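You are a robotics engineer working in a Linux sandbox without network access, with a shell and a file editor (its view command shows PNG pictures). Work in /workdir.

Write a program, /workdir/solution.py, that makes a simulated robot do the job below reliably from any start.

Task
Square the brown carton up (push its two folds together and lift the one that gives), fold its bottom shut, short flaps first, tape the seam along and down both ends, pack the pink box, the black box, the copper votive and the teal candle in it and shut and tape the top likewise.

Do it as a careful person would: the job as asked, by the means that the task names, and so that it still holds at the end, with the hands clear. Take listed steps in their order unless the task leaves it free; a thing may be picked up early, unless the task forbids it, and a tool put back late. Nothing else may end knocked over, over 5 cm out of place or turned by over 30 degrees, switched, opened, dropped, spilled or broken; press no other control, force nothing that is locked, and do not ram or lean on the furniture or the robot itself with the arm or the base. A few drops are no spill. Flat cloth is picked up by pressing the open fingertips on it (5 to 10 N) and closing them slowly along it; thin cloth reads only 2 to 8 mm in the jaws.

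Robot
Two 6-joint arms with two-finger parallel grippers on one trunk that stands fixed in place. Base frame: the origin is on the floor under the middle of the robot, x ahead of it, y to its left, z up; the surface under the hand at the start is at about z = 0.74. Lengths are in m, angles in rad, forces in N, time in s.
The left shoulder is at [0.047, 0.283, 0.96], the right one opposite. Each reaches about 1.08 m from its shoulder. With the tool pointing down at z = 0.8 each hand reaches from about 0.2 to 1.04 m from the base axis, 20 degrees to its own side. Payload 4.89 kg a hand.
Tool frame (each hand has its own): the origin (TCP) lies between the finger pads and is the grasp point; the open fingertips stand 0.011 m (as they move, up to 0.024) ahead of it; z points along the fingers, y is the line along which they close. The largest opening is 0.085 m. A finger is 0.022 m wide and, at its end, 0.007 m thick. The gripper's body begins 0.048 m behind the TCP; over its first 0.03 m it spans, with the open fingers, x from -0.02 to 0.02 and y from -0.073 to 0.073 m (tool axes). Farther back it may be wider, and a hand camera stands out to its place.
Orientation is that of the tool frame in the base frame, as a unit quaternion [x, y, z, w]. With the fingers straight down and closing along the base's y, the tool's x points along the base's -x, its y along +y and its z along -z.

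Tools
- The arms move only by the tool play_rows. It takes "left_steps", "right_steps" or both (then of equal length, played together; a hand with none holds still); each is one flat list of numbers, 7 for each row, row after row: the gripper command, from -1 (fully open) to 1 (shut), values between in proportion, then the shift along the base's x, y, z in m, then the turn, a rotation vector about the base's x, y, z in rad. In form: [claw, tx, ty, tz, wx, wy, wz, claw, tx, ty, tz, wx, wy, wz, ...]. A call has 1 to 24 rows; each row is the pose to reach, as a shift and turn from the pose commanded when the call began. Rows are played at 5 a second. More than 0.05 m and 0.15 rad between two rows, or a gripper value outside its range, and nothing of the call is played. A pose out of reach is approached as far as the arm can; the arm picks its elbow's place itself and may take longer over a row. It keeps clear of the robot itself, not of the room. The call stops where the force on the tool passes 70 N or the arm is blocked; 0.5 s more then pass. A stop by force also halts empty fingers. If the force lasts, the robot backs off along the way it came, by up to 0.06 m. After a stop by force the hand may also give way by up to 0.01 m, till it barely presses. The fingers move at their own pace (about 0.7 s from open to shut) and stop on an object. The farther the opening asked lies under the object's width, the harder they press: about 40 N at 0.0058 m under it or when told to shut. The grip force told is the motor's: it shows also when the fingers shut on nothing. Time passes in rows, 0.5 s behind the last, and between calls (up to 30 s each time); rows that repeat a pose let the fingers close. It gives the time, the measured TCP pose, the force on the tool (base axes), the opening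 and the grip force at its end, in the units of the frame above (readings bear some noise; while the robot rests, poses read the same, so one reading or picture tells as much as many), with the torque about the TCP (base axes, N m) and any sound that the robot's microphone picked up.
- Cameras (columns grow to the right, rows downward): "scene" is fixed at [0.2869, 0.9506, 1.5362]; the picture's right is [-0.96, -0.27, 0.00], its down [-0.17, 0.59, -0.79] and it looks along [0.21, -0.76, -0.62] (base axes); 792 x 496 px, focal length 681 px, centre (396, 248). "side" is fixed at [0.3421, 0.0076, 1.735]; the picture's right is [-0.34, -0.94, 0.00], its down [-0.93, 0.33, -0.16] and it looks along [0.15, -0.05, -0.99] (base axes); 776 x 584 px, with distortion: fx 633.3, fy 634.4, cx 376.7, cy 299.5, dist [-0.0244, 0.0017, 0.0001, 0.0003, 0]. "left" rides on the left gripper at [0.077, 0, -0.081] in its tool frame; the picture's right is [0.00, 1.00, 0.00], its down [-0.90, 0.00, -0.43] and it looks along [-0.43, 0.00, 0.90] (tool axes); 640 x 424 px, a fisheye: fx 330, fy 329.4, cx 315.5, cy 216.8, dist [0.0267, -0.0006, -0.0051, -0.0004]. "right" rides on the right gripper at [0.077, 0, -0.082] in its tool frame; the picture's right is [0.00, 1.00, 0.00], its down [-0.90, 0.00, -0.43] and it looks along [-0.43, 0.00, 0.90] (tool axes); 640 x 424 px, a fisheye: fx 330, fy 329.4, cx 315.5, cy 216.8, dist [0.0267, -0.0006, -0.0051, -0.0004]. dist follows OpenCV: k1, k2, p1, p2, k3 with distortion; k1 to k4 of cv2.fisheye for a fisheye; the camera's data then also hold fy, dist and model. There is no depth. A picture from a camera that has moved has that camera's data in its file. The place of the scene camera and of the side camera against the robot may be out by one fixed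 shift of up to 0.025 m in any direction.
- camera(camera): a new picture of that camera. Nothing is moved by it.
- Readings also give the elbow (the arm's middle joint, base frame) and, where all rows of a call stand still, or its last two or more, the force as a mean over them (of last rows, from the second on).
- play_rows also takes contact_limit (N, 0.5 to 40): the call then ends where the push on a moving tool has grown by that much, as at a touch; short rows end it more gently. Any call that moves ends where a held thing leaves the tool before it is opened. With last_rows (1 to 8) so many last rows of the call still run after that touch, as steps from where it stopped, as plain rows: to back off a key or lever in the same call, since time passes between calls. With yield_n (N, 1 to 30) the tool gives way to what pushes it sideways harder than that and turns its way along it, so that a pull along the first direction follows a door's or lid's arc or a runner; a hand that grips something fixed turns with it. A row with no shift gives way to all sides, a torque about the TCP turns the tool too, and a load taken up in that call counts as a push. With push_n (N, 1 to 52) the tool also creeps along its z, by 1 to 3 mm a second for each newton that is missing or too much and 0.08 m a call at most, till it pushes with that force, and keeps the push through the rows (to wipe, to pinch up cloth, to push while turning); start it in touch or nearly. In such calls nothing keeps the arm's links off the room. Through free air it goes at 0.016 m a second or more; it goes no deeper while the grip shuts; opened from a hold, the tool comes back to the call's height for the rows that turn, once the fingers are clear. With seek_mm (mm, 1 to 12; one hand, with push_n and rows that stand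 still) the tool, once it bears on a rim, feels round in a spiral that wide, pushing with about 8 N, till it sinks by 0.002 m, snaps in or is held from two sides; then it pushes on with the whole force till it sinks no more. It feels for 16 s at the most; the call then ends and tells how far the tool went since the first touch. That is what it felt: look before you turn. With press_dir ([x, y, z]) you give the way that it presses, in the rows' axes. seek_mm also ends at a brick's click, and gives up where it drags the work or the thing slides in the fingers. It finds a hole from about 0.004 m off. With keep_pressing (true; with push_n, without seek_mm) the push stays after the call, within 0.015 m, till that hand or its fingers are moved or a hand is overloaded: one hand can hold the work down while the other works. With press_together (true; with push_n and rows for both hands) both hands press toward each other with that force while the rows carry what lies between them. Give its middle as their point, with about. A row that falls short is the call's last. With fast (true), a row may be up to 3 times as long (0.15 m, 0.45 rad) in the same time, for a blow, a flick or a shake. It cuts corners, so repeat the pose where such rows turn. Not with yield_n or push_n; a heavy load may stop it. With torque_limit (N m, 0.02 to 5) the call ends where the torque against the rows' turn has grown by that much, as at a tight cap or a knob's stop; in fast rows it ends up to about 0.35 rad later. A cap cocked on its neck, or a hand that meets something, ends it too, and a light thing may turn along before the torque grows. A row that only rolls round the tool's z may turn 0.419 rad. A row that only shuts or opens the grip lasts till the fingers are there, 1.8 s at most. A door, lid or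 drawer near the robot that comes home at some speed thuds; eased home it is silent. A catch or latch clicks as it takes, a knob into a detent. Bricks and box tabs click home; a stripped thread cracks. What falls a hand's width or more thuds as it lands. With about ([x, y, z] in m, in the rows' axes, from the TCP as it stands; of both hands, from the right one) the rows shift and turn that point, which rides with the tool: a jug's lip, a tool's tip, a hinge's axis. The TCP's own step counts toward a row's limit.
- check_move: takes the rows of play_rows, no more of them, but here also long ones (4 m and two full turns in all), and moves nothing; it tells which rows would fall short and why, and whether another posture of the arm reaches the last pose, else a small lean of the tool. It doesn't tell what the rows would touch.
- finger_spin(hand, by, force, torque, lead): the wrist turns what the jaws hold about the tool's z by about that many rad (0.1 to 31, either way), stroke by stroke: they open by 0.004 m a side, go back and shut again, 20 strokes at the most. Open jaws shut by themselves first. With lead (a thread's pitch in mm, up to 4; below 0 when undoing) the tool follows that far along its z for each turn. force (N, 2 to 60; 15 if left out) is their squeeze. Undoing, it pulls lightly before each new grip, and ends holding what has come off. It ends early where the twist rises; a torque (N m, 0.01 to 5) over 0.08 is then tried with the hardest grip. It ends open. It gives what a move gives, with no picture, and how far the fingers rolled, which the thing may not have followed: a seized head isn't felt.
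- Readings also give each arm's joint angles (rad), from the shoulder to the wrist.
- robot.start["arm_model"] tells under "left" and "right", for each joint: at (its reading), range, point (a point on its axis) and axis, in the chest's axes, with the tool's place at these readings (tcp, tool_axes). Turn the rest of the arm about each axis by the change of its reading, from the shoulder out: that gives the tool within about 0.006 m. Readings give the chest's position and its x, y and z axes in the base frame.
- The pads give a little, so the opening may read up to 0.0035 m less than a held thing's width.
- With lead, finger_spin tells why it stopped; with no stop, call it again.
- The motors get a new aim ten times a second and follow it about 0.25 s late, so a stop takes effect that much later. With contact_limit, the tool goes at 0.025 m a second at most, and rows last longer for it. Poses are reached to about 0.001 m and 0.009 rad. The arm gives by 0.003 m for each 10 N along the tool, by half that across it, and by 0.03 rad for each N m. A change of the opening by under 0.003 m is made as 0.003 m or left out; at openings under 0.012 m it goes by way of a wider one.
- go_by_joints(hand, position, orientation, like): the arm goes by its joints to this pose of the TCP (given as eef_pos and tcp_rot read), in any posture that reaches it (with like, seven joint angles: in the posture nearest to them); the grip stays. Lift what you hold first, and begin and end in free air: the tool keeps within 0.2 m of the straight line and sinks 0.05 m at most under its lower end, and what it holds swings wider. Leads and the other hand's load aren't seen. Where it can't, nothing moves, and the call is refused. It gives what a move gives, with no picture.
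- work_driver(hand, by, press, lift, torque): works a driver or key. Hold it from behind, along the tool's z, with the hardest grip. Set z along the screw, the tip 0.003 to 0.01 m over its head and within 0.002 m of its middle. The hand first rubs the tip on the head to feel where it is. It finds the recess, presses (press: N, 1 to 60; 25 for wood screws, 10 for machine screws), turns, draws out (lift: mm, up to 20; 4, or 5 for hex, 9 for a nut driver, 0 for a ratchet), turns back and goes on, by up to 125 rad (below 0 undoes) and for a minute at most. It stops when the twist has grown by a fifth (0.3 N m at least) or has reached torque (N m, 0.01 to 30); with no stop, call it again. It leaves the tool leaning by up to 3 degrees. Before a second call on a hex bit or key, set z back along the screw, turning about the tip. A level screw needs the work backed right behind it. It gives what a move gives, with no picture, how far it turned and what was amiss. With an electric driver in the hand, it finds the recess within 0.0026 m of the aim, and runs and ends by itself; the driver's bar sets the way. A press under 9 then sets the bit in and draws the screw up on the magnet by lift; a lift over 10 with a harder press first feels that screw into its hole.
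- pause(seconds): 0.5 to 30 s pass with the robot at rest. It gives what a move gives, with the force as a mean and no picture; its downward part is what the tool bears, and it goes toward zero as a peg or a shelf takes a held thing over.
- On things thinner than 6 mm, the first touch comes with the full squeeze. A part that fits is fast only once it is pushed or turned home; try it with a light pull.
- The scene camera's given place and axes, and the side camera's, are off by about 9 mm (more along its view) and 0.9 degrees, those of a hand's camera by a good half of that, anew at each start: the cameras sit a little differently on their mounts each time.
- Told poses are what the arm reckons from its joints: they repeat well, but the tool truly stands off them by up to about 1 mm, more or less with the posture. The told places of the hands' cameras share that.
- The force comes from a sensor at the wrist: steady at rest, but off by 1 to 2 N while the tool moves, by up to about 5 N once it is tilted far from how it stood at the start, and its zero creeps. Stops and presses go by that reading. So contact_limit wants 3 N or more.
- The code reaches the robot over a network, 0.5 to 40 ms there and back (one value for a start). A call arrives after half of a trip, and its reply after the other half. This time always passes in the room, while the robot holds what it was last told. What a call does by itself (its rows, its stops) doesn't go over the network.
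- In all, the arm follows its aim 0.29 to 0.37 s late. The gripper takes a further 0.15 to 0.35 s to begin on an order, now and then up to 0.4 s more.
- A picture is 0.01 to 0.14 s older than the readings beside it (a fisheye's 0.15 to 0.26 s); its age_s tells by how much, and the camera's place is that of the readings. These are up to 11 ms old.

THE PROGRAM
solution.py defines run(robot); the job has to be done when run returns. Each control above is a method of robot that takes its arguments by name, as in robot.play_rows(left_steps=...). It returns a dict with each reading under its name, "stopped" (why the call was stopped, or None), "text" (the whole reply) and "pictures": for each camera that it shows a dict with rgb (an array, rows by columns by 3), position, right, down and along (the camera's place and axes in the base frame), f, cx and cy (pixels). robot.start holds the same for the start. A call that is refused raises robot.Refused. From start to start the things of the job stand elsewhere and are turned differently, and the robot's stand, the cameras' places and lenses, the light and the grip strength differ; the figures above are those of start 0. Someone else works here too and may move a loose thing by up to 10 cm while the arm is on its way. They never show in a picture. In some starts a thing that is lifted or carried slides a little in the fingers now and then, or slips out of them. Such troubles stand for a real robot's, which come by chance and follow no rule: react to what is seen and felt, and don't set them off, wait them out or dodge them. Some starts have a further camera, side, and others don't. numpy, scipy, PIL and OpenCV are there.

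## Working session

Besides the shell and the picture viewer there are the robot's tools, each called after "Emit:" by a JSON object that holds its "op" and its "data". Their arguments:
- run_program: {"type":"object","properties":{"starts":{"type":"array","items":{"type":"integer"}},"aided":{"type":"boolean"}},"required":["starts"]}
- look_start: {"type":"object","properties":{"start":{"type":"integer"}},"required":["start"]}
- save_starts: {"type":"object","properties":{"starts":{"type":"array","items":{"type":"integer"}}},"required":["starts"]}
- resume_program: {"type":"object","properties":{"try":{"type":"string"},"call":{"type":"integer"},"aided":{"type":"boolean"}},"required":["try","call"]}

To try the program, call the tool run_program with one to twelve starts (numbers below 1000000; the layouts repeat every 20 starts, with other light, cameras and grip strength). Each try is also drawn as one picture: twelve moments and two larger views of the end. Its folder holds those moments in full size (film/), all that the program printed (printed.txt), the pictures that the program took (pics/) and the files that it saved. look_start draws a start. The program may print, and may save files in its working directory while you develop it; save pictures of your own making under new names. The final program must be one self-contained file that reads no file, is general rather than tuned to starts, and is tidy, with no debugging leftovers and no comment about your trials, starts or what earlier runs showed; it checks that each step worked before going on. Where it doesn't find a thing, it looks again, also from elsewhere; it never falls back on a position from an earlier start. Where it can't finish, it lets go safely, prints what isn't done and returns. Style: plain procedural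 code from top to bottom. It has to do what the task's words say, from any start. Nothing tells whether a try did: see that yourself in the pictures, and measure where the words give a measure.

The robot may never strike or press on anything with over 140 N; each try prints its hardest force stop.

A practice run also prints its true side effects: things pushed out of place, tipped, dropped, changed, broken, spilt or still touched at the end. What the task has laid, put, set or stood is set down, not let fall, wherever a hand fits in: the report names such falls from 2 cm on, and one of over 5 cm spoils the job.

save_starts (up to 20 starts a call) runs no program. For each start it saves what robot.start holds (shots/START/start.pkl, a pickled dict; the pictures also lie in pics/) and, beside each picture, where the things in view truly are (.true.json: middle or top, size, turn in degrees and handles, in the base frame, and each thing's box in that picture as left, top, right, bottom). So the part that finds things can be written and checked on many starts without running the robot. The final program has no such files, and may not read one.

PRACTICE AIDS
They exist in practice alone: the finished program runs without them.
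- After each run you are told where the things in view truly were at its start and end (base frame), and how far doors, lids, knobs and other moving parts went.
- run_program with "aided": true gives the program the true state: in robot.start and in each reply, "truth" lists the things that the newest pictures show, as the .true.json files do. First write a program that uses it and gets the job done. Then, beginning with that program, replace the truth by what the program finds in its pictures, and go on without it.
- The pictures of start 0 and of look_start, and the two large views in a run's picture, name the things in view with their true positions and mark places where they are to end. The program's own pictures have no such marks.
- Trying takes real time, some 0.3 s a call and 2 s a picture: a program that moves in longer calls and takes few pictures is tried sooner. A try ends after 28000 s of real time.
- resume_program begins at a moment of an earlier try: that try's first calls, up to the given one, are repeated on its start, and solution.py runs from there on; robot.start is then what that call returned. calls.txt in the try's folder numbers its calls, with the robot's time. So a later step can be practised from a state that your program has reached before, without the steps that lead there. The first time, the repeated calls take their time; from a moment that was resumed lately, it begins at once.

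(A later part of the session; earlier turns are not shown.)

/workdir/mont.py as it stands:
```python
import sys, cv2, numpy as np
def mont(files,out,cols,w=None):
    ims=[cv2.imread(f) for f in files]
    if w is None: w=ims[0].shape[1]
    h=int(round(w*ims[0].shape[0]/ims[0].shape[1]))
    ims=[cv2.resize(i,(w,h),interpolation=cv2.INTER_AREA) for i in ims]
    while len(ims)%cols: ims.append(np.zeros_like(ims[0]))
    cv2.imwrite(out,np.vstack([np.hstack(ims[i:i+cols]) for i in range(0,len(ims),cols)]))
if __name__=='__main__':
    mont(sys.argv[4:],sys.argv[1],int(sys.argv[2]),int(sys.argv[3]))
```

View /workdir/v/side.png

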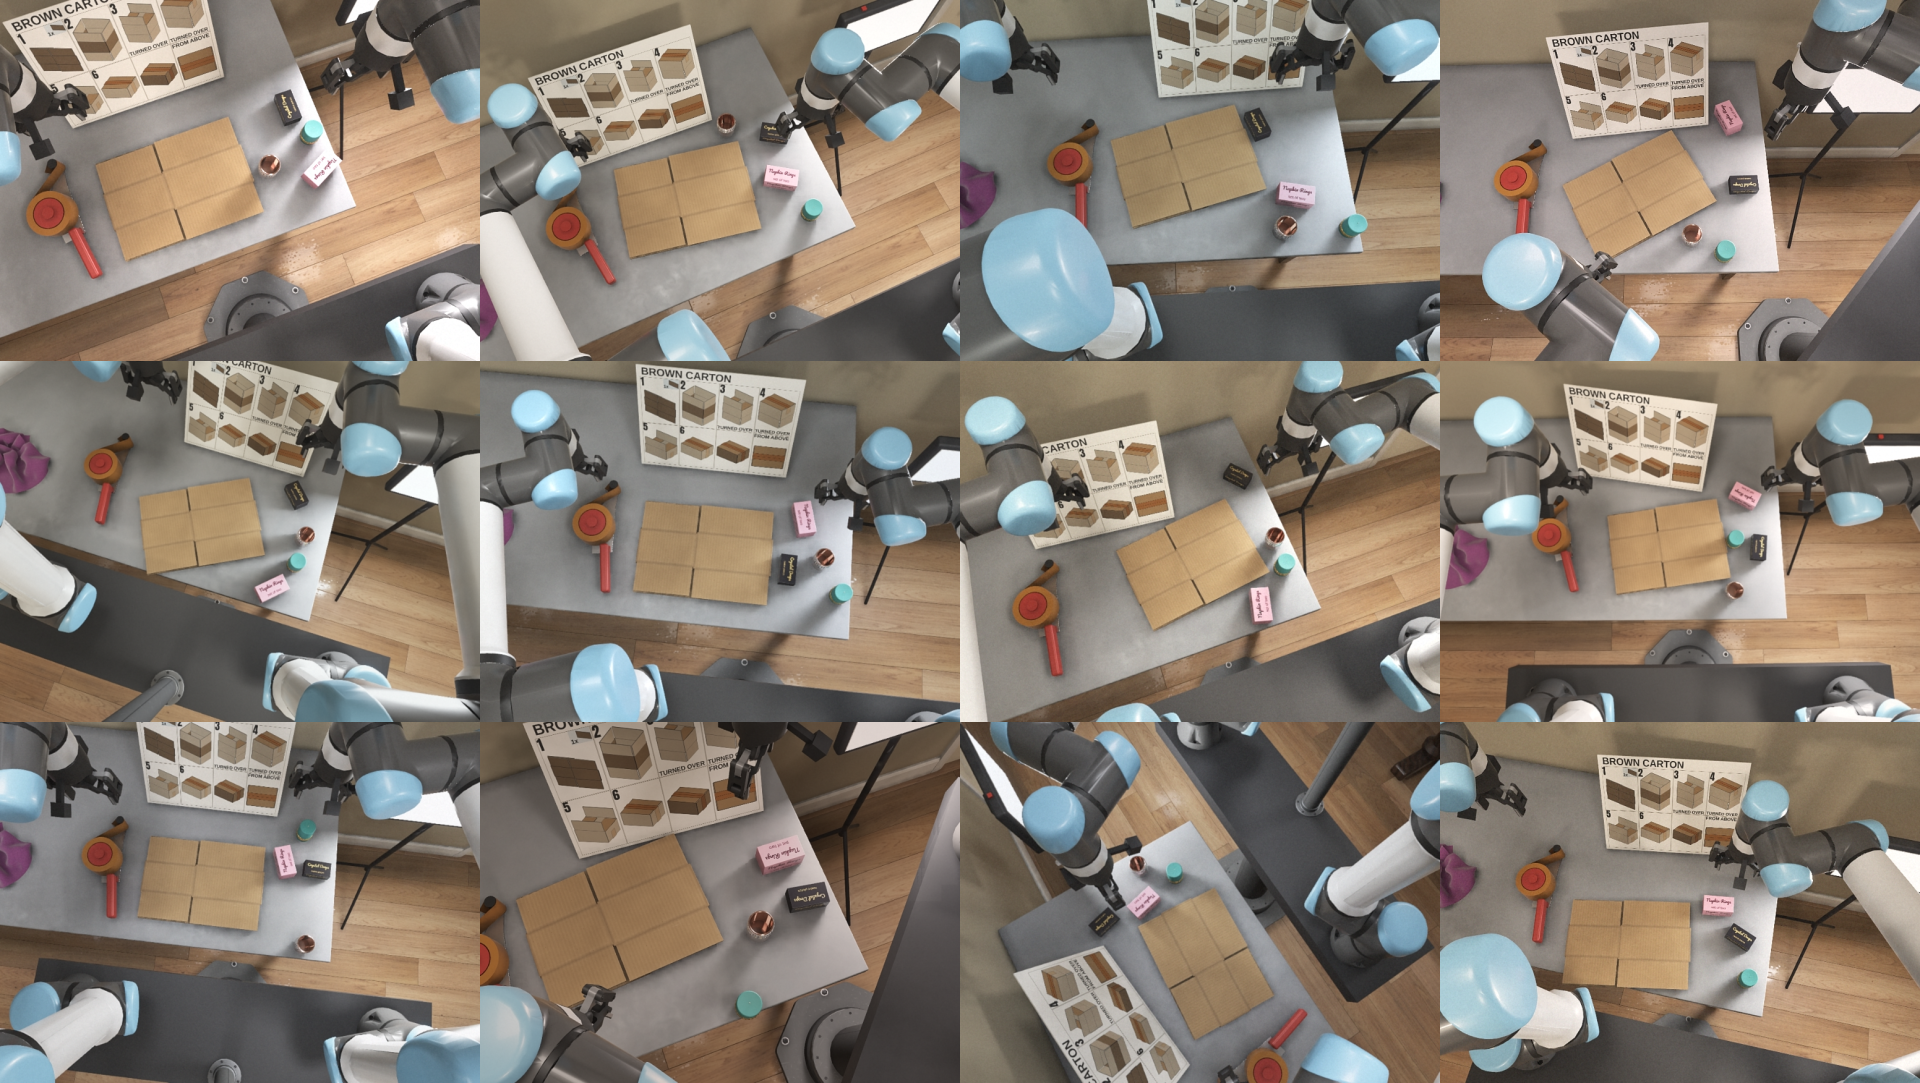

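View /workdir/v/scene.png

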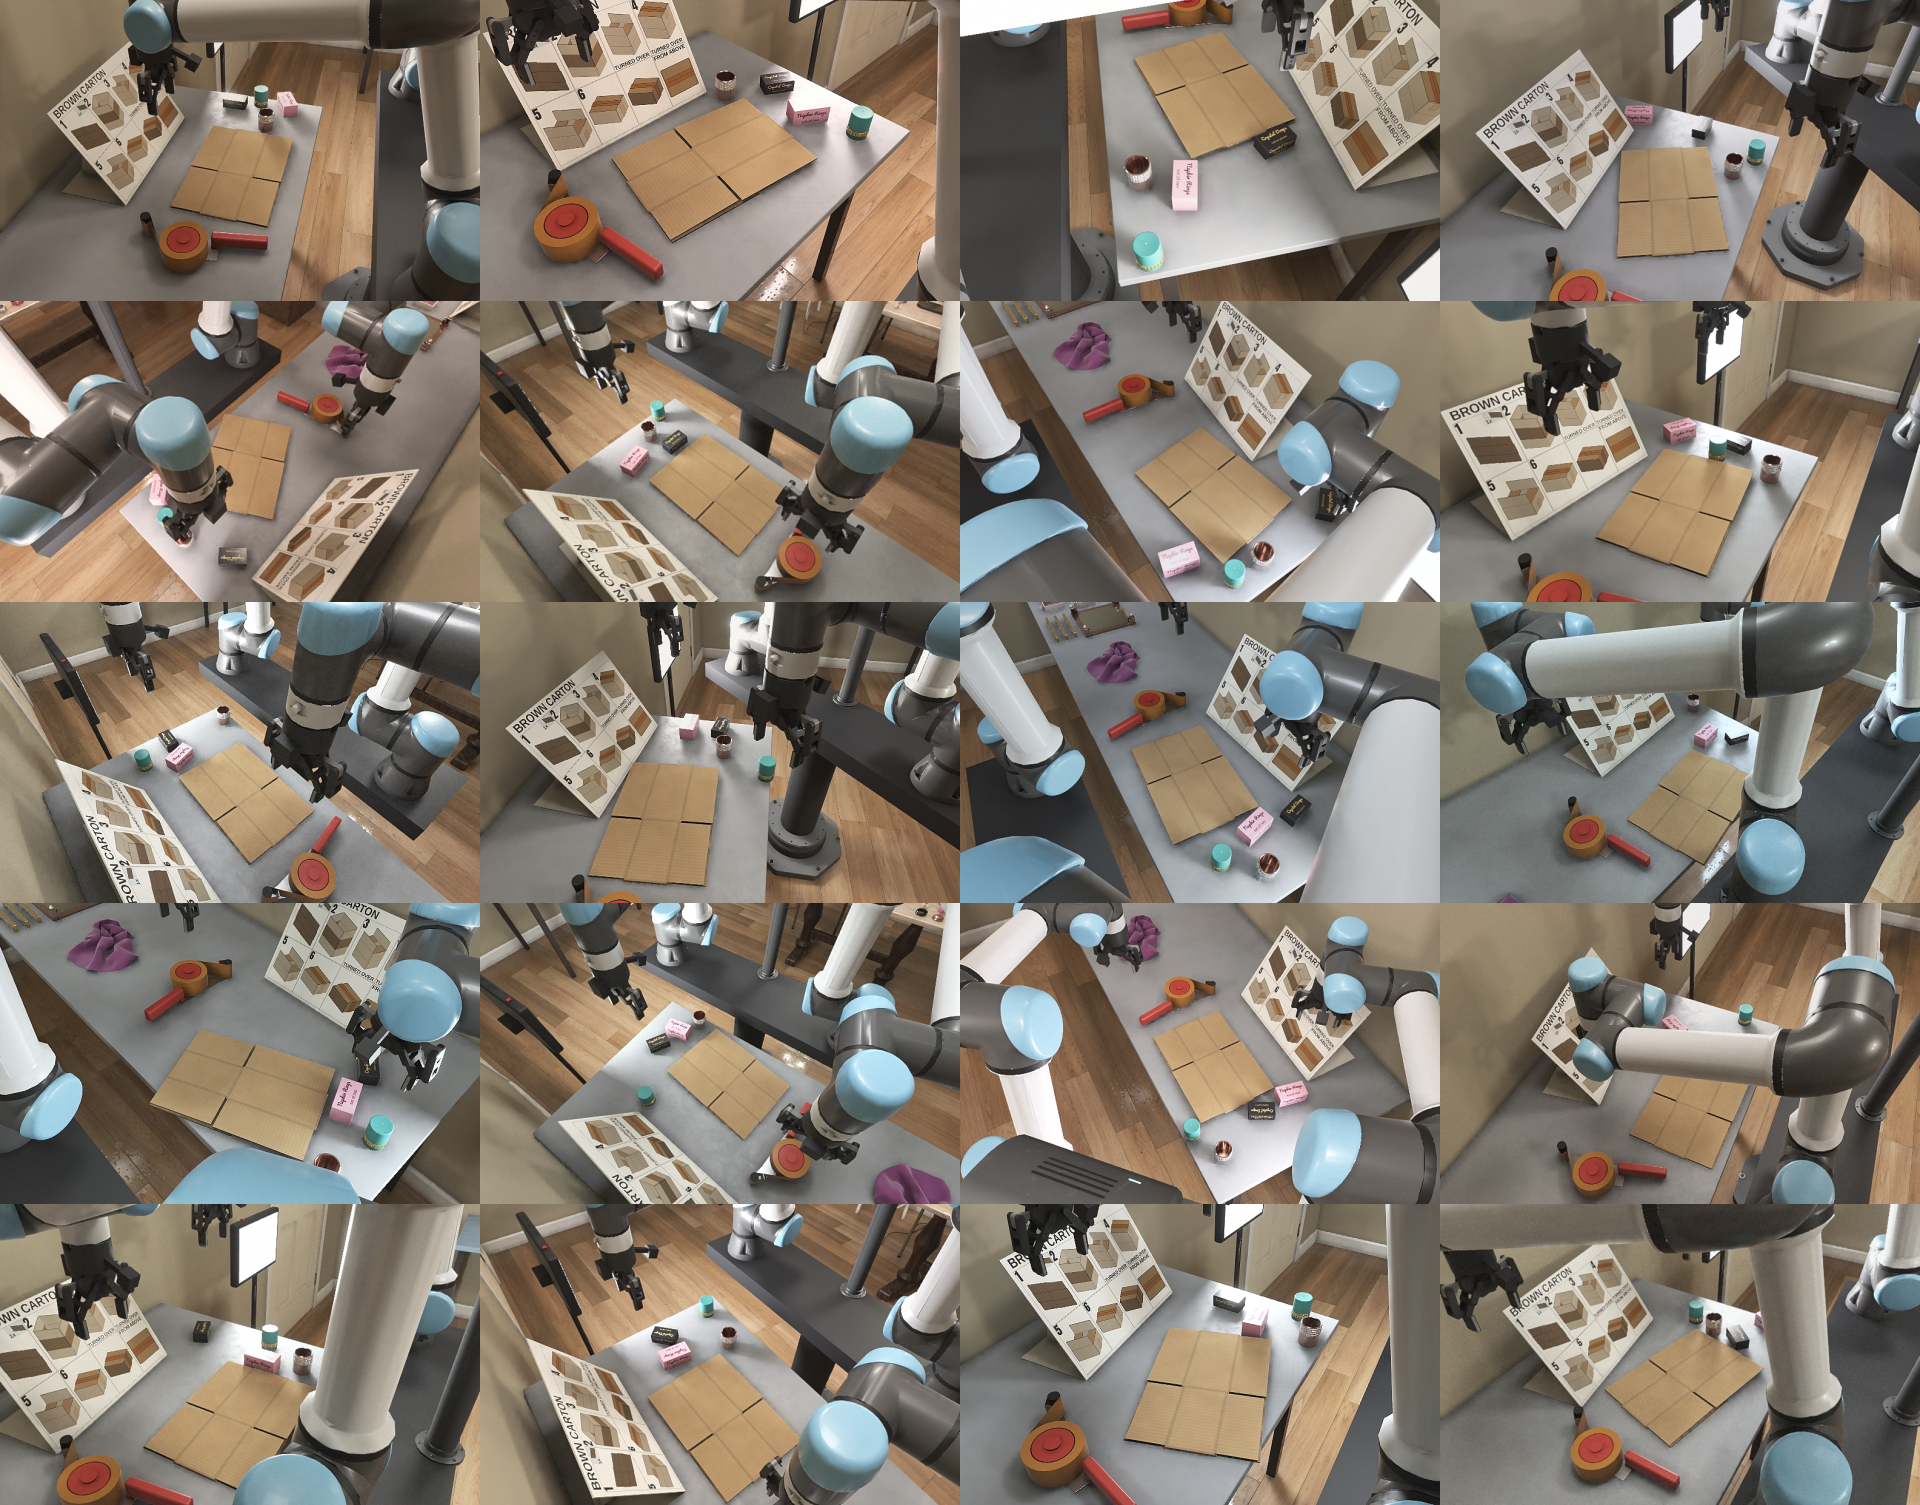

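```bash
cd /workdir; cat > solution.py <<'E'
import numpy as np, cv2, pickle
from scipy.spatial.transform import Rotation as Rot
A=np.array
S={}
def upd(r):
    S['last']=r
    for h in('left','right'):
        if h+'_eef_pos' in r:
            S[h]=(A(r[h+'_eef_pos']),Rot.from_quat(r[h+'_tcp_rot']))
def move(robot,h,p,R,g=-1,**kw):
    while True:
        p0,R0=S[h]
        d=A(p)-p0; w=(R*R0.inv()).as_rotvec()
        n=int(np.ceil(max(np.linalg.norm(d)/0.045,np.linalg.norm(w)/0.14,1)))
        m=min(n,24)
        rows=[]
        for i in range(1,m+1): rows+= [g,*(d*i/n),*(w*i/n)]
        r=robot.play_rows(**{h+'_steps':[float(x) for x in rows]},**kw); upd(r)
        if m==n or r['stopped']: return r
def look(cam,target,up):
    # tool pose so that the camera at cam looks at target
    al=A(target)-A(cam); al/=np.linalg.norm(al)
    dn=-A(up,float); dn-=al*(dn@al); dn/=np.linalg.norm(dn)
    rt=np.cross(dn,al)
    Ct=np.c_[[0,1,0],[-0.9024,0,-0.4309],[-0.4309,0,0.9024]]
    R=np.c_[rt,dn,al]@Ct.T
    return A(cam)-R@A([0.077,0,-0.081]),Rot.from_matrix(R)
def run(robot):
    upd(robot.start)
    print(dir(robot))
    for cam,t,up in [([0.66,0.18,1.05],[0.88,0.18,0.87],[0,0,-1]),([0.66,0.0,1.05],[0.88,0.0,0.87],[0,0,-1]),
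        ([0.55,0.37,1.0],[0.55,0.37,0.77],[-1,0,0]),([0.62,0.37,0.95],[0.62,0.37,0.77],[-1,0,0]),
        ([0.58,0.22,0.90],[0.58,0.37,0.77],[0,-1,0]),([0.58,0.52,0.90],[0.58,0.37,0.77],[0,1,0]),([0.54,0.40,0.88],[0.54,0.26,0.75],[0,1,0])]:
        p,R=look(cam,t,up)
        print(p,R.as_rotvec())
        move(robot,'left',S['left'][0]*[1,1,0]+[0,0,1.05],S['left'][1])
        move(robot,'left',p*[1,1,0]+[0,0,1.05],R)
        r=move(robot,'left',p,R)
        print(r['text']); print(r.keys(), r['pictures'].keys())
        r=robot.camera(camera='left')
    print(r.keys()); print(r['text'])
E
```

```text
(no output)
```

Emit:
{"op": "run_program", "data": {"starts": [0], "aided": true}}

```text
start 0: the program ran to its end; ended at 38 s after 28 calls; force stops 0; side effects: none; picture: runs/002_start0/film.png
truly, at the start (base frame, m): brown carton middle [0.545, 0.16, 0.742], turned -90.0 degrees; pink box middle [0.465, -0.274, 0.763], turned 117.0 degrees; brown carton inside top [0.5, 0.16, 0.823], turned -90.0 degrees; black box middle [0.645, -0.255, 0.757], turned 0.0 degrees; copper votive middle [0.512, -0.15, 0.771], turned 135.0 degrees; teal candle middle [0.559, -0.283, 0.773], turned 24.0 degrees; brown carton left top flap middle [0.632, 0.185, 0.748], turned to 0.0 degrees (shut 90.0, open 0.0); brown carton front top flap middle [0.636, 0.16, 0.742], turned to 0.0 degrees (shut 90.0, open 0.0); brown carton left wall middle [0.545, 0.185, 0.748], turned to 2.0 degrees (shut 90.0, open 0.0); red tape gun middle [0.549, 0.374, 0.769], turned 10.0 degrees; carton leaflet middle [0.884, 0.08, 0.873], turned -90.0 degrees; brown carton left bottom flap middle [0.458, 0.185, 0.748], turned to 0.0 degrees (shut 90.0, open 0.0); brown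 carton back top flap middle [0.636, 0.0, 0.751], turned to 0.0 degrees (shut 90.0, open 0.0); brown carton front bottom flap middle [0.454, 0.16, 0.742], turned to 0.0 degrees (shut 90.0, open 0.0); brown carton back wall middle [0.545, 0.0, 0.751], turned to 178.0 degrees (shut 90.0, open 0.0); brown carton right top flap middle [0.632, -0.025, 0.745], turned to -0.0 degrees (shut 90.0, open 0.0)
truly, at the end (base frame, m): brown carton middle [0.545, 0.16, 0.742], turned -90.0 degrees; pink box middle [0.465, -0.274, 0.763], turned 117.0 degrees; brown carton inside top [0.5, 0.16, 0.823], turned -90.0 degrees; black box middle [0.645, -0.255, 0.757], turned 0.0 degrees; copper votive middle [0.512, -0.15, 0.771], turned 135.0 degrees; teal candle middle [0.559, -0.283, 0.773], turned 24.0 degrees; red tape gun middle [0.549, 0.374, 0.769], turned 10.0 degrees; brown carton left wall middle [0.545, 0.185, 0.748], turned to 2.0 degrees (shut 90.0, open 0.0); brown carton left bottom flap middle [0.458, 0.185, 0.748], turned to 0.0 degrees (shut 90.0, open 0.0); brown carton left top flap middle [0.632, 0.185, 0.748], turned to 0.0 degrees (shut 90.0, open 0.0); brown carton front bottom flap middle [0.454, 0.16, 0.742], turned to 0.0 degrees (shut 90.0, open 0.0); brown carton front top flap middle [0.636, 0.16, 0.742], turned to 0.0 degrees (shut 90.0, open 0.0); brown carton back wall middle [0.545, 0.0, 0.751], turned to 178.0 degrees (shut 90.0, open 0.0); brown carton back bottom flap middle [0.454, 0.0, 0.751], turned to 0.0 degrees (shut 90.0, open 0.0); brown carton back top flap middle [0.636, 0.0, 0.751], turned to 0.0 degrees (shut 90.0, open 0.0); brown carton right wall middle [0.545, -0.025, 0.745], turned to 2.0 degrees (shut 90.0, open 0.0)
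truly, parts that move: brown carton left top flap turns from 90 (shut) to 0 (open) degrees: 0 at the start, 0 to 0 on the way, 0 at the end; brown carton front top flap turns from 90 (shut) to 0 (open) degrees: 0 at the start, 0 to 0 on the way, 0 at the end; brown carton left wall turns from 90 (shut) to 0 (open) degrees: 2 at the start, 2 to 2 on the way, 2 at the end; brown carton left bottom flap turns from 90 (shut) to 0 (open) degrees: 0 at the start, 0 to 0 on the way, 0 at the end; brown carton back top flap turns from 90 (shut) to 0 (open) degrees: 0 at the start, 0 to 0 on the way, 0 at the end; brown carton front bottom flap turns from 90 (shut) to 0 (open) degrees: 0 at the start, 0 to 0 on the way, 0 at the end; brown carton back wall turns from 90 (shut) to 0 (open) degrees: 178 at the start, 178 to 178 on the way, 178 at the end; brown carton right top flap turns from 90 (shut) to 0 (open) degrees: -0 at the start, -0 to -0 on the way, -0 at the end

left_ft_torque: [0.0, 0.04, 0.04]
left_opening: 0.0853
left_finger_force: 0.1
left_joint angles: [-0.438, 0.304, 0.0, 2.025, 2.143, 1.197, -2.042]
left_elbow: [0.178, 0.468, 1.366]
right_eef_pos: [0.5515, -0.2939, 1.0991]
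right_tcp_rot: [0.0, 1.0, 0.001, 0.0]
right_contact_force: [0.5, 0.1, -0.1]
right_ft_torque: [-0.01, 0.05, 0.0]
right_opening: 0.0853
right_finger_force: 0.0
right_joint angles: [-0.017, 0.0, 0.0, 1.684, 1.682, 1.569, -0.017]
right_elbow: [0.0601, -0.4131, 1.385]
left joints allow a turn about the tool's z of: [0.873, -5.061]
chest position: [0.0002, -0.0001, 0.96]
chest axes: [[1.0, 0.0, -0.0001], [0.0, 1.0, 0.0], [0.0001, 0.0, 1.0]]
dict_keys(['stopped', 'text', 'time', 'left_eef_pos', 'left_tcp_rot', 'left_contact_force', 'left_ft_torque', 'left_opening', 'left_finger_force', 'left_joint angles', 'left_elbow', 'right_eef_pos', 'right_tcp_rot', 'right_contact_force', 'right_ft_torque', 'right_opening', 'right_finger_force', 'right_joint angles', 'right_elbow', "left joints allow a turn about the tool's z of", 'chest position', 'chest axes', 'truth', 'pictures']) dict_keys([])
[0.54       0.29859203 0.83302734] [ 2.01529345  2.01529345 -0.38437249]
time: 37.8
left_eef_pos: [0.5398, 0.2986, 0.8334]
left_tcp_rot: [0.694, 0.694, -0.135, 0.136]
left_contact_force: [0.6, 0.5, 0.6]
left_ft_torque: [0.01, 0.06, 0.04]
left_opening: 0.0853
left_finger_force: 0.0
left_joint angles: [-0.22, 0.271, 0.0, 2.185, 2.368, 1.196, -1.806]
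left_elbow: [0.1722, 0.438, 1.3701]
right_eef_pos: [0.5515, -0.294, 1.0991]
right_tcp_rot: [0.0, 1.0, 0.001, 0.0]
right_contact_force: [0.1, 0.3, 0.2]
right_ft_torque: [-0.03, -0.01, -0.01]
right_opening: 0.0853
right_finger_force: 0.1
right_joint angles: [-0.017, 0.0, 0.0, 1.684, 1.682, 1.569, -0.017]
right_elbow: [0.0601, -0.4131, 1.385]
left joints allow a turn about the tool's z of: [1.222, -4.712]
chest position: [0.0001, -0.0001, 0.96]
chest axes: [[1.0, 0.0, -0.0001], [0.0, 1.0, 0.0], [0.0001, 0.0, 1.0]]
dict_keys(['stopped', 'text', 'time', 'left_eef_pos', 'left_tcp_rot', 'left_contact_force', 'left_ft_torque', 'left_opening', 'left_finger_force', 'left_joint angles', 'left_elbow', 'right_eef_pos', 'right_tcp_rot', 'right_contact_force', 'right_ft_torque', 'right_opening', 'right_finger_force', 'right_joint angles', 'right_elbow', "left joints allow a turn about the tool's z of", 'chest position', 'chest axes', 'truth', 'pictures']) dict_keys([])
dict_keys(['stopped', 'text', 'taken', 'truth', 'pictures'])
taken
```

```bash
cd /workdir; ls -R runs/002_start0 | head -60; head -3 runs/002_start0/printed.txt; head runs/002_start0/calls.txt; python3 mont.py v/a.png 2 900 runs/002_start0/pics/*left.png
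```

```text
runs/002_start0:
calls.txt
film
film.png
pics
printed.txt
solution.py

runs/002_start0/film:
00_0s.png
01_6s.png
02_6s.png
03_11s.png
04_18s.png
05_18s.png
06_24s.png
07_24s.png
08_31s.png
09_38s.png
10_38s.png
11_38s.png

runs/002_start0/pics:
000_left.json
000_left.png
000_right.json
000_right.png
000_scene.json
000_scene.png
000_side.json
000_side.png
004_left.json
004_left.png
009_left.json
009_left.png
014_left.json
014_left.png
019_left.json
019_left.png
024_left.json
024_left.png
029_left.json
029_left.png
034_left.json
034_left.png
['Refused', '__class__', '__copy__', '__deepcopy__', '__delattr__', '__dict__', '__dir__', '__doc__', '__eq__', '__firstlineno__', '__format__', '__ge__', '__getattr__', '__getattribute__', '__getstate__', '__gt__', '__hash__', '__init__', '__init_subclass__', '__le__', '__lt__', '__module__', '__ne__', '__new__', '__reduce__', '__reduce_ex__', '__repr__', '__setattr__', '__sizeof__', '__static_attributes__', '__str__', '__subclasshook__', '__weakref__', '_answer', '_n', 'start']
[0.76414987 0.18       1.00946839] [0.         2.70201552 0.        ]
time: 3.3
1 0.9 s play_rows
2 2.4 s play_rows
3 3.3 s play_rows
4 3.3 s camera
5 4.2 s play_rows
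6 5.7 s play_rows
7 6.5 s play_rows
8 6.6 s camera
9 7.5 s play_rows
10 11.0 s play_rows
```

View /workdir/v/a.png

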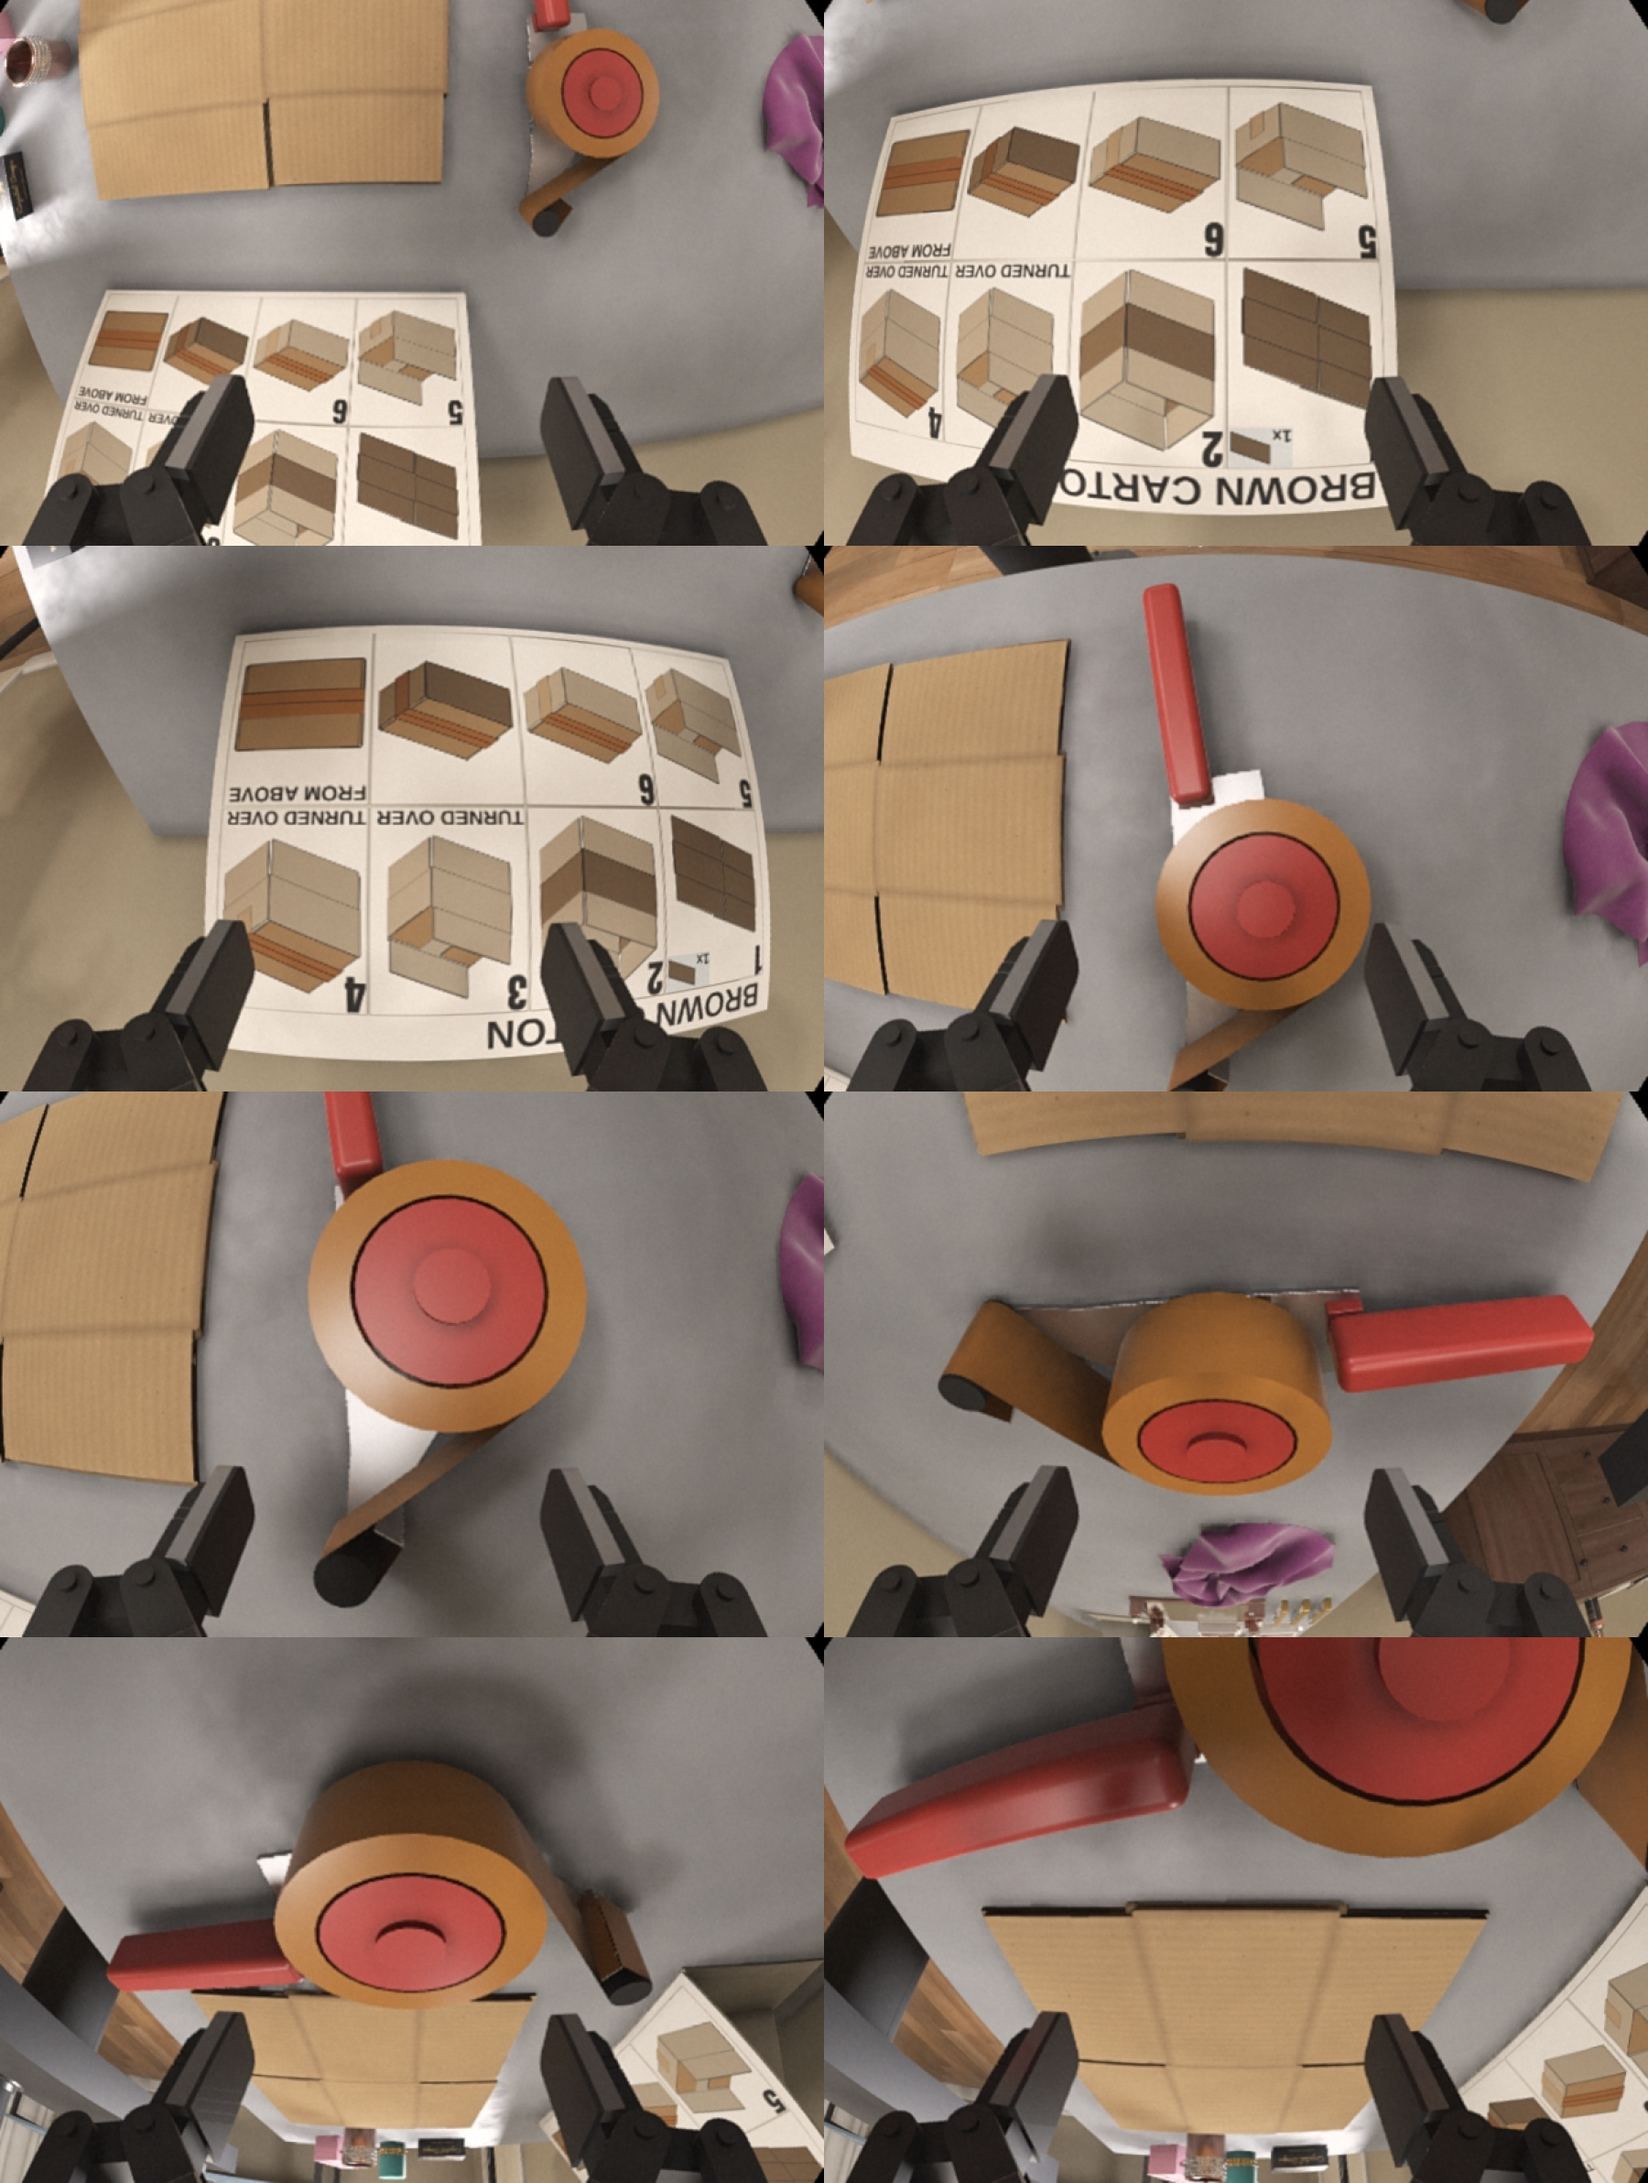

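```bash
cd /workdir; python3 -c "
import cv2,numpy as np
P='runs/002_start0/pics/'
a=cv2.imread(P+'009_left.png')[::-1,::-1][40:370,170:620]
a=cv2.resize(a,None,fx=3,fy=3,interpolation=cv2.INTER_CUBIC)
cv2.imwrite('v/a.png',a)
def g(f,x0,y0,w=160,h=140):
    b=cv2.imread(P+f)[y0:y0+h,x0:x0+w]
    b=(255*(b/255.)**0.6).astype(np.uint8)
    return cv2.resize(b,None,fx=4,fy=4,interpolation=cv2.INTER_CUBIC)
cv2.imwrite('v/b.png',np.vstack([np.hstack([g('019_left.png',220,280),g('024_left.png',70,140)]),np.hstack([g('029_left.png',390,160),g('000_left.png',380,70)])]))
"
```

```text
(no output)
```

View /workdir/v/a.png

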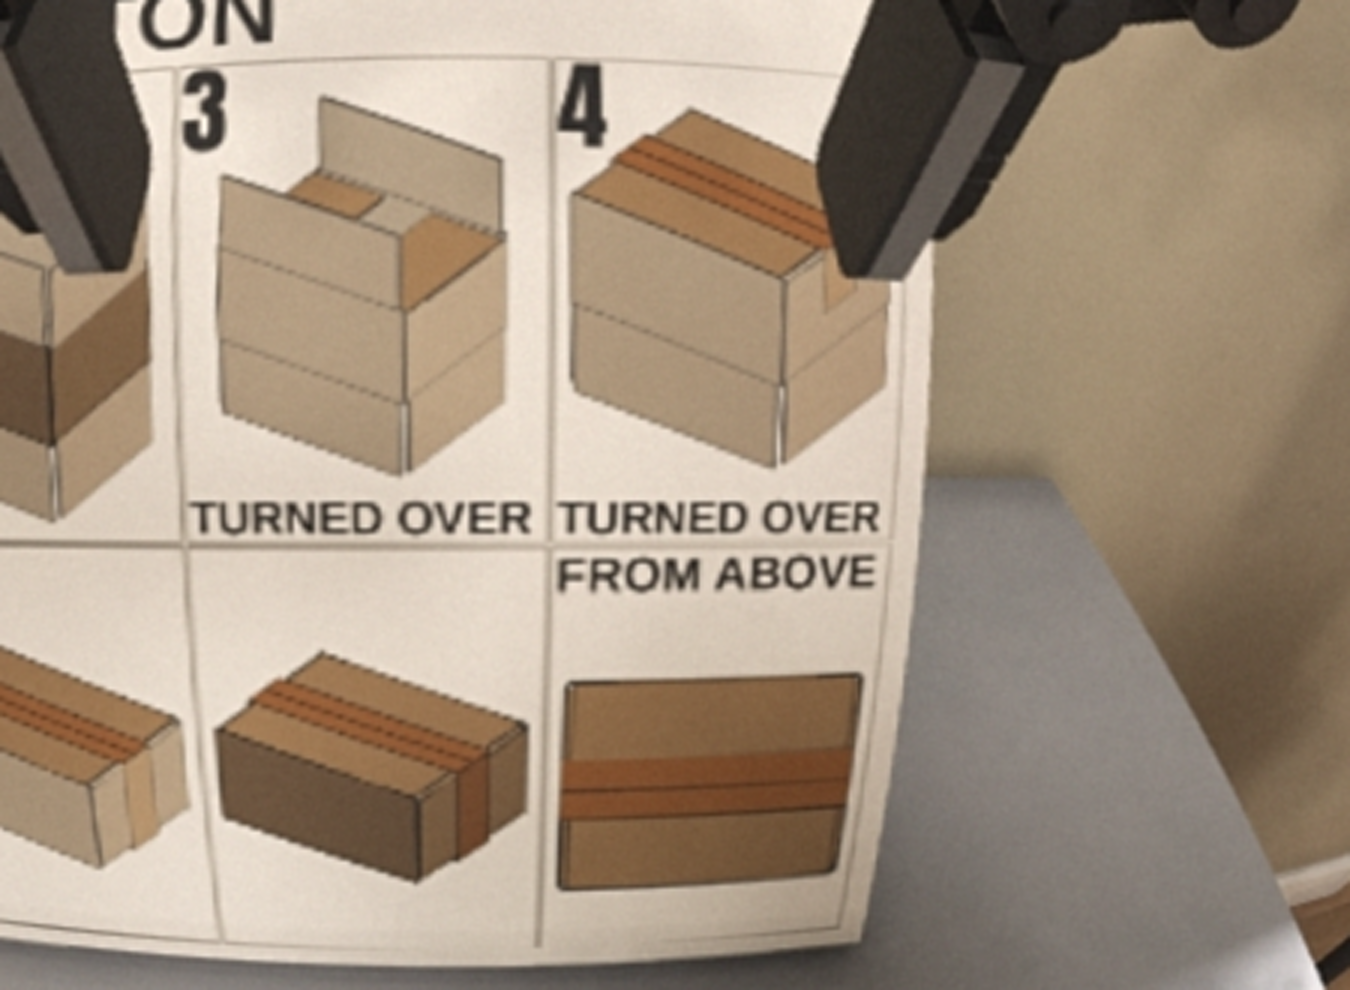

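View /workdir/v/b.png

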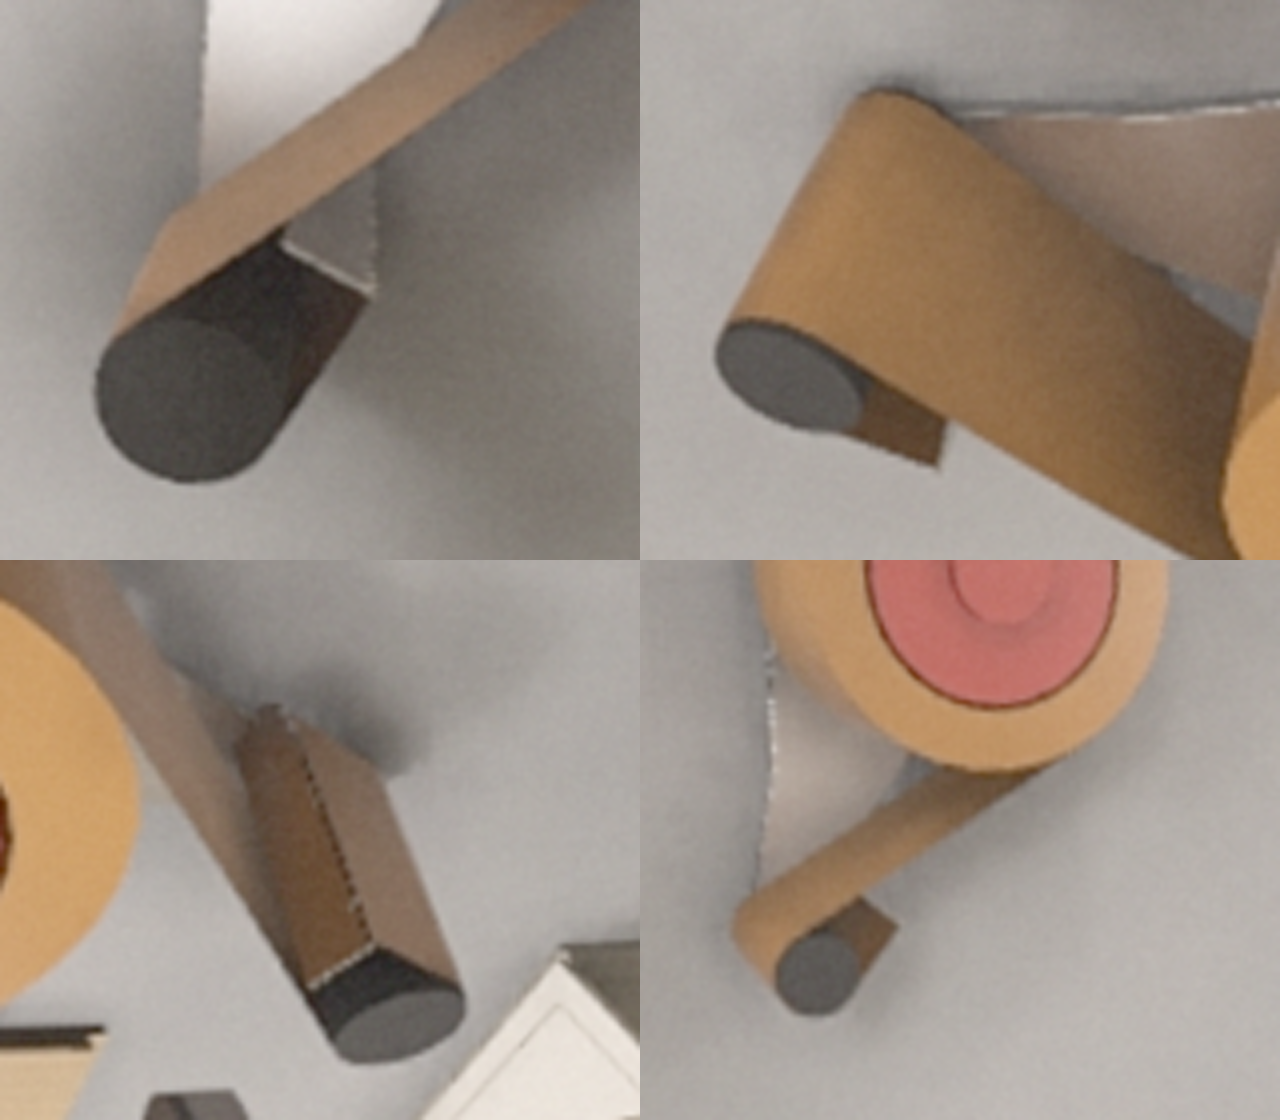

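```bash
cd /workdir; python3 -c "import mujoco" ; pip list 2>/dev/null | head -40; cat > cam.py <<'E'
import numpy as np, json, cv2
A=np.array
def load(f):
    c=json.load(open(f.replace('.png','.json'))); c={k:(A(v) if isinstance(v,list) else v) for k,v in c.items()}
    c['rgb']=cv2.imread(f)[:,:,::-1].copy(); return c
def project(c,P):
    P=np.asarray(P,float)-c['position']
    x,y,z=P@c['right'],P@c['down'],P@c['along']
    k=c.get('dist')
    if c.get('model')=='fisheye':
        r=np.hypot(x,y)+1e-12; t=np.arctan2(r,z); t2=t*t
        s=t*(1+t2*(k[0]+t2*(k[1]+t2*(k[2]+t2*k[3]))))/r
        a,b=x*s,y*s
    else:
        a,b=x/z,y/z
        if k is not None:
            r2=a*a+b*b; s=1+r2*(k[0]+r2*(k[1]+r2*k[4]))
            a,b=a*s+2*k[2]*a*b+k[3]*(r2+2*a*a),b*s+k[2]*(r2+2*b*b)+2*k[3]*a*b
    return np.stack([c['cx']+c['f']*a,c['cy']+c.get('fy',c['f'])*b],-1)
def rays(c,uv):
    uv=np.asarray(uv,float); a=(uv[...,0]-c['cx'])/c['f']; b=(uv[...,1]-c['cy'])/c.get('fy',c['f'])
    k=c.get('dist')
    if c.get('model')=='fisheye':
        d=np.hypot(a,b)+1e-12; t=d.copy()
        for _ in range(8):
            t2=t*t; t=d/(1+t2*(k[0]+t2*(k[1]+t2*(k[2]+t2*k[3]))))
        x,y,z=a/d*np.sin(t),b/d*np.sin(t),np.cos(t)
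    else:
        x,y=a,b
        if k is not None:
            for _ in range(8):
                r2=x*x+y*y; s=1+r2*(k[0]+r2*(k[1]+r2*k[4])); x,y=a/s,b/s
        z=np.ones_like(x)
    v=x[...,None]*c['right']+y[...,None]*c['down']+z[...,None]*c['along']
    return v/np.linalg.norm(v,axis=-1,keepdims=True)
def ortho(c,o,ex,ey,xr,yr,res):
    xs=np.arange(*xr,res); ys=np.arange(*yr,res)[::-1]
    P=A(o)+xs[None,:,None]*A(ex)+ys[:,None,None]*A(ey)
    uv=project(c,P).astype(np.float32)
    return cv2.remap(c['rgb'],uv[...,0],uv[...,1],cv2.INTER_CUBIC)
def grid(im,xr,yr,res,step=0.01):
    im=im.copy()
    for x in np.arange(np.ceil(xr[0]/step)*step,xr[1],step):
        u=int(round((x-xr[0])/res)); o=im.copy(); cv2.line(o,(u,0),(u,im.shape[0]),(0,255,255),1); im=cv2.addWeighted(im,.75,o,.25,0)
        if round(x/step)%2==0: cv2.putText(im,'%d'%round(x*1000),(u+2,12),0,.4,(255,255,0),1)
    for y in np.arange(np.ceil(yr[0]/step)*step,yr[1],step):
        v=im.shape[0]-1-int(round((y-yr[0])/res)); o=im.copy(); cv2.line(o,(0,v),(im.shape[1],v),(0,255,255),1); im=cv2.addWeighted(im,.75,o,.25,0)
        if round(y/step)%2==0: cv2.putText(im,'%d'%round(y*1000),(2,v-2),0,.4,(255,255,0),1)
    return im
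E
python3 -c "
from cam import *
P='runs/002_start0/pics/'
a=np.radians(10); ex=[np.cos(a),np.sin(a),0]; ey=[-np.sin(a),np.cos(a),0]
xr=(-.17,.17); yr=(-.075,.075); res=.00025
out=[]
for f,z in (('019_left.png',.796),('014_left.png',.785),('019_left.png',.742)):
    c=load(P+f); im=ortho(c,[.549,.374,z],ex,ey,xr,yr,res); im=(255*(im/255.)**.7).astype(np.uint8); out.append(grid(im,xr,yr,res))
cv2.imwrite('v/a.png',np.vstack(out)[:,:,::-1])
"
```

```text
(no output)
```

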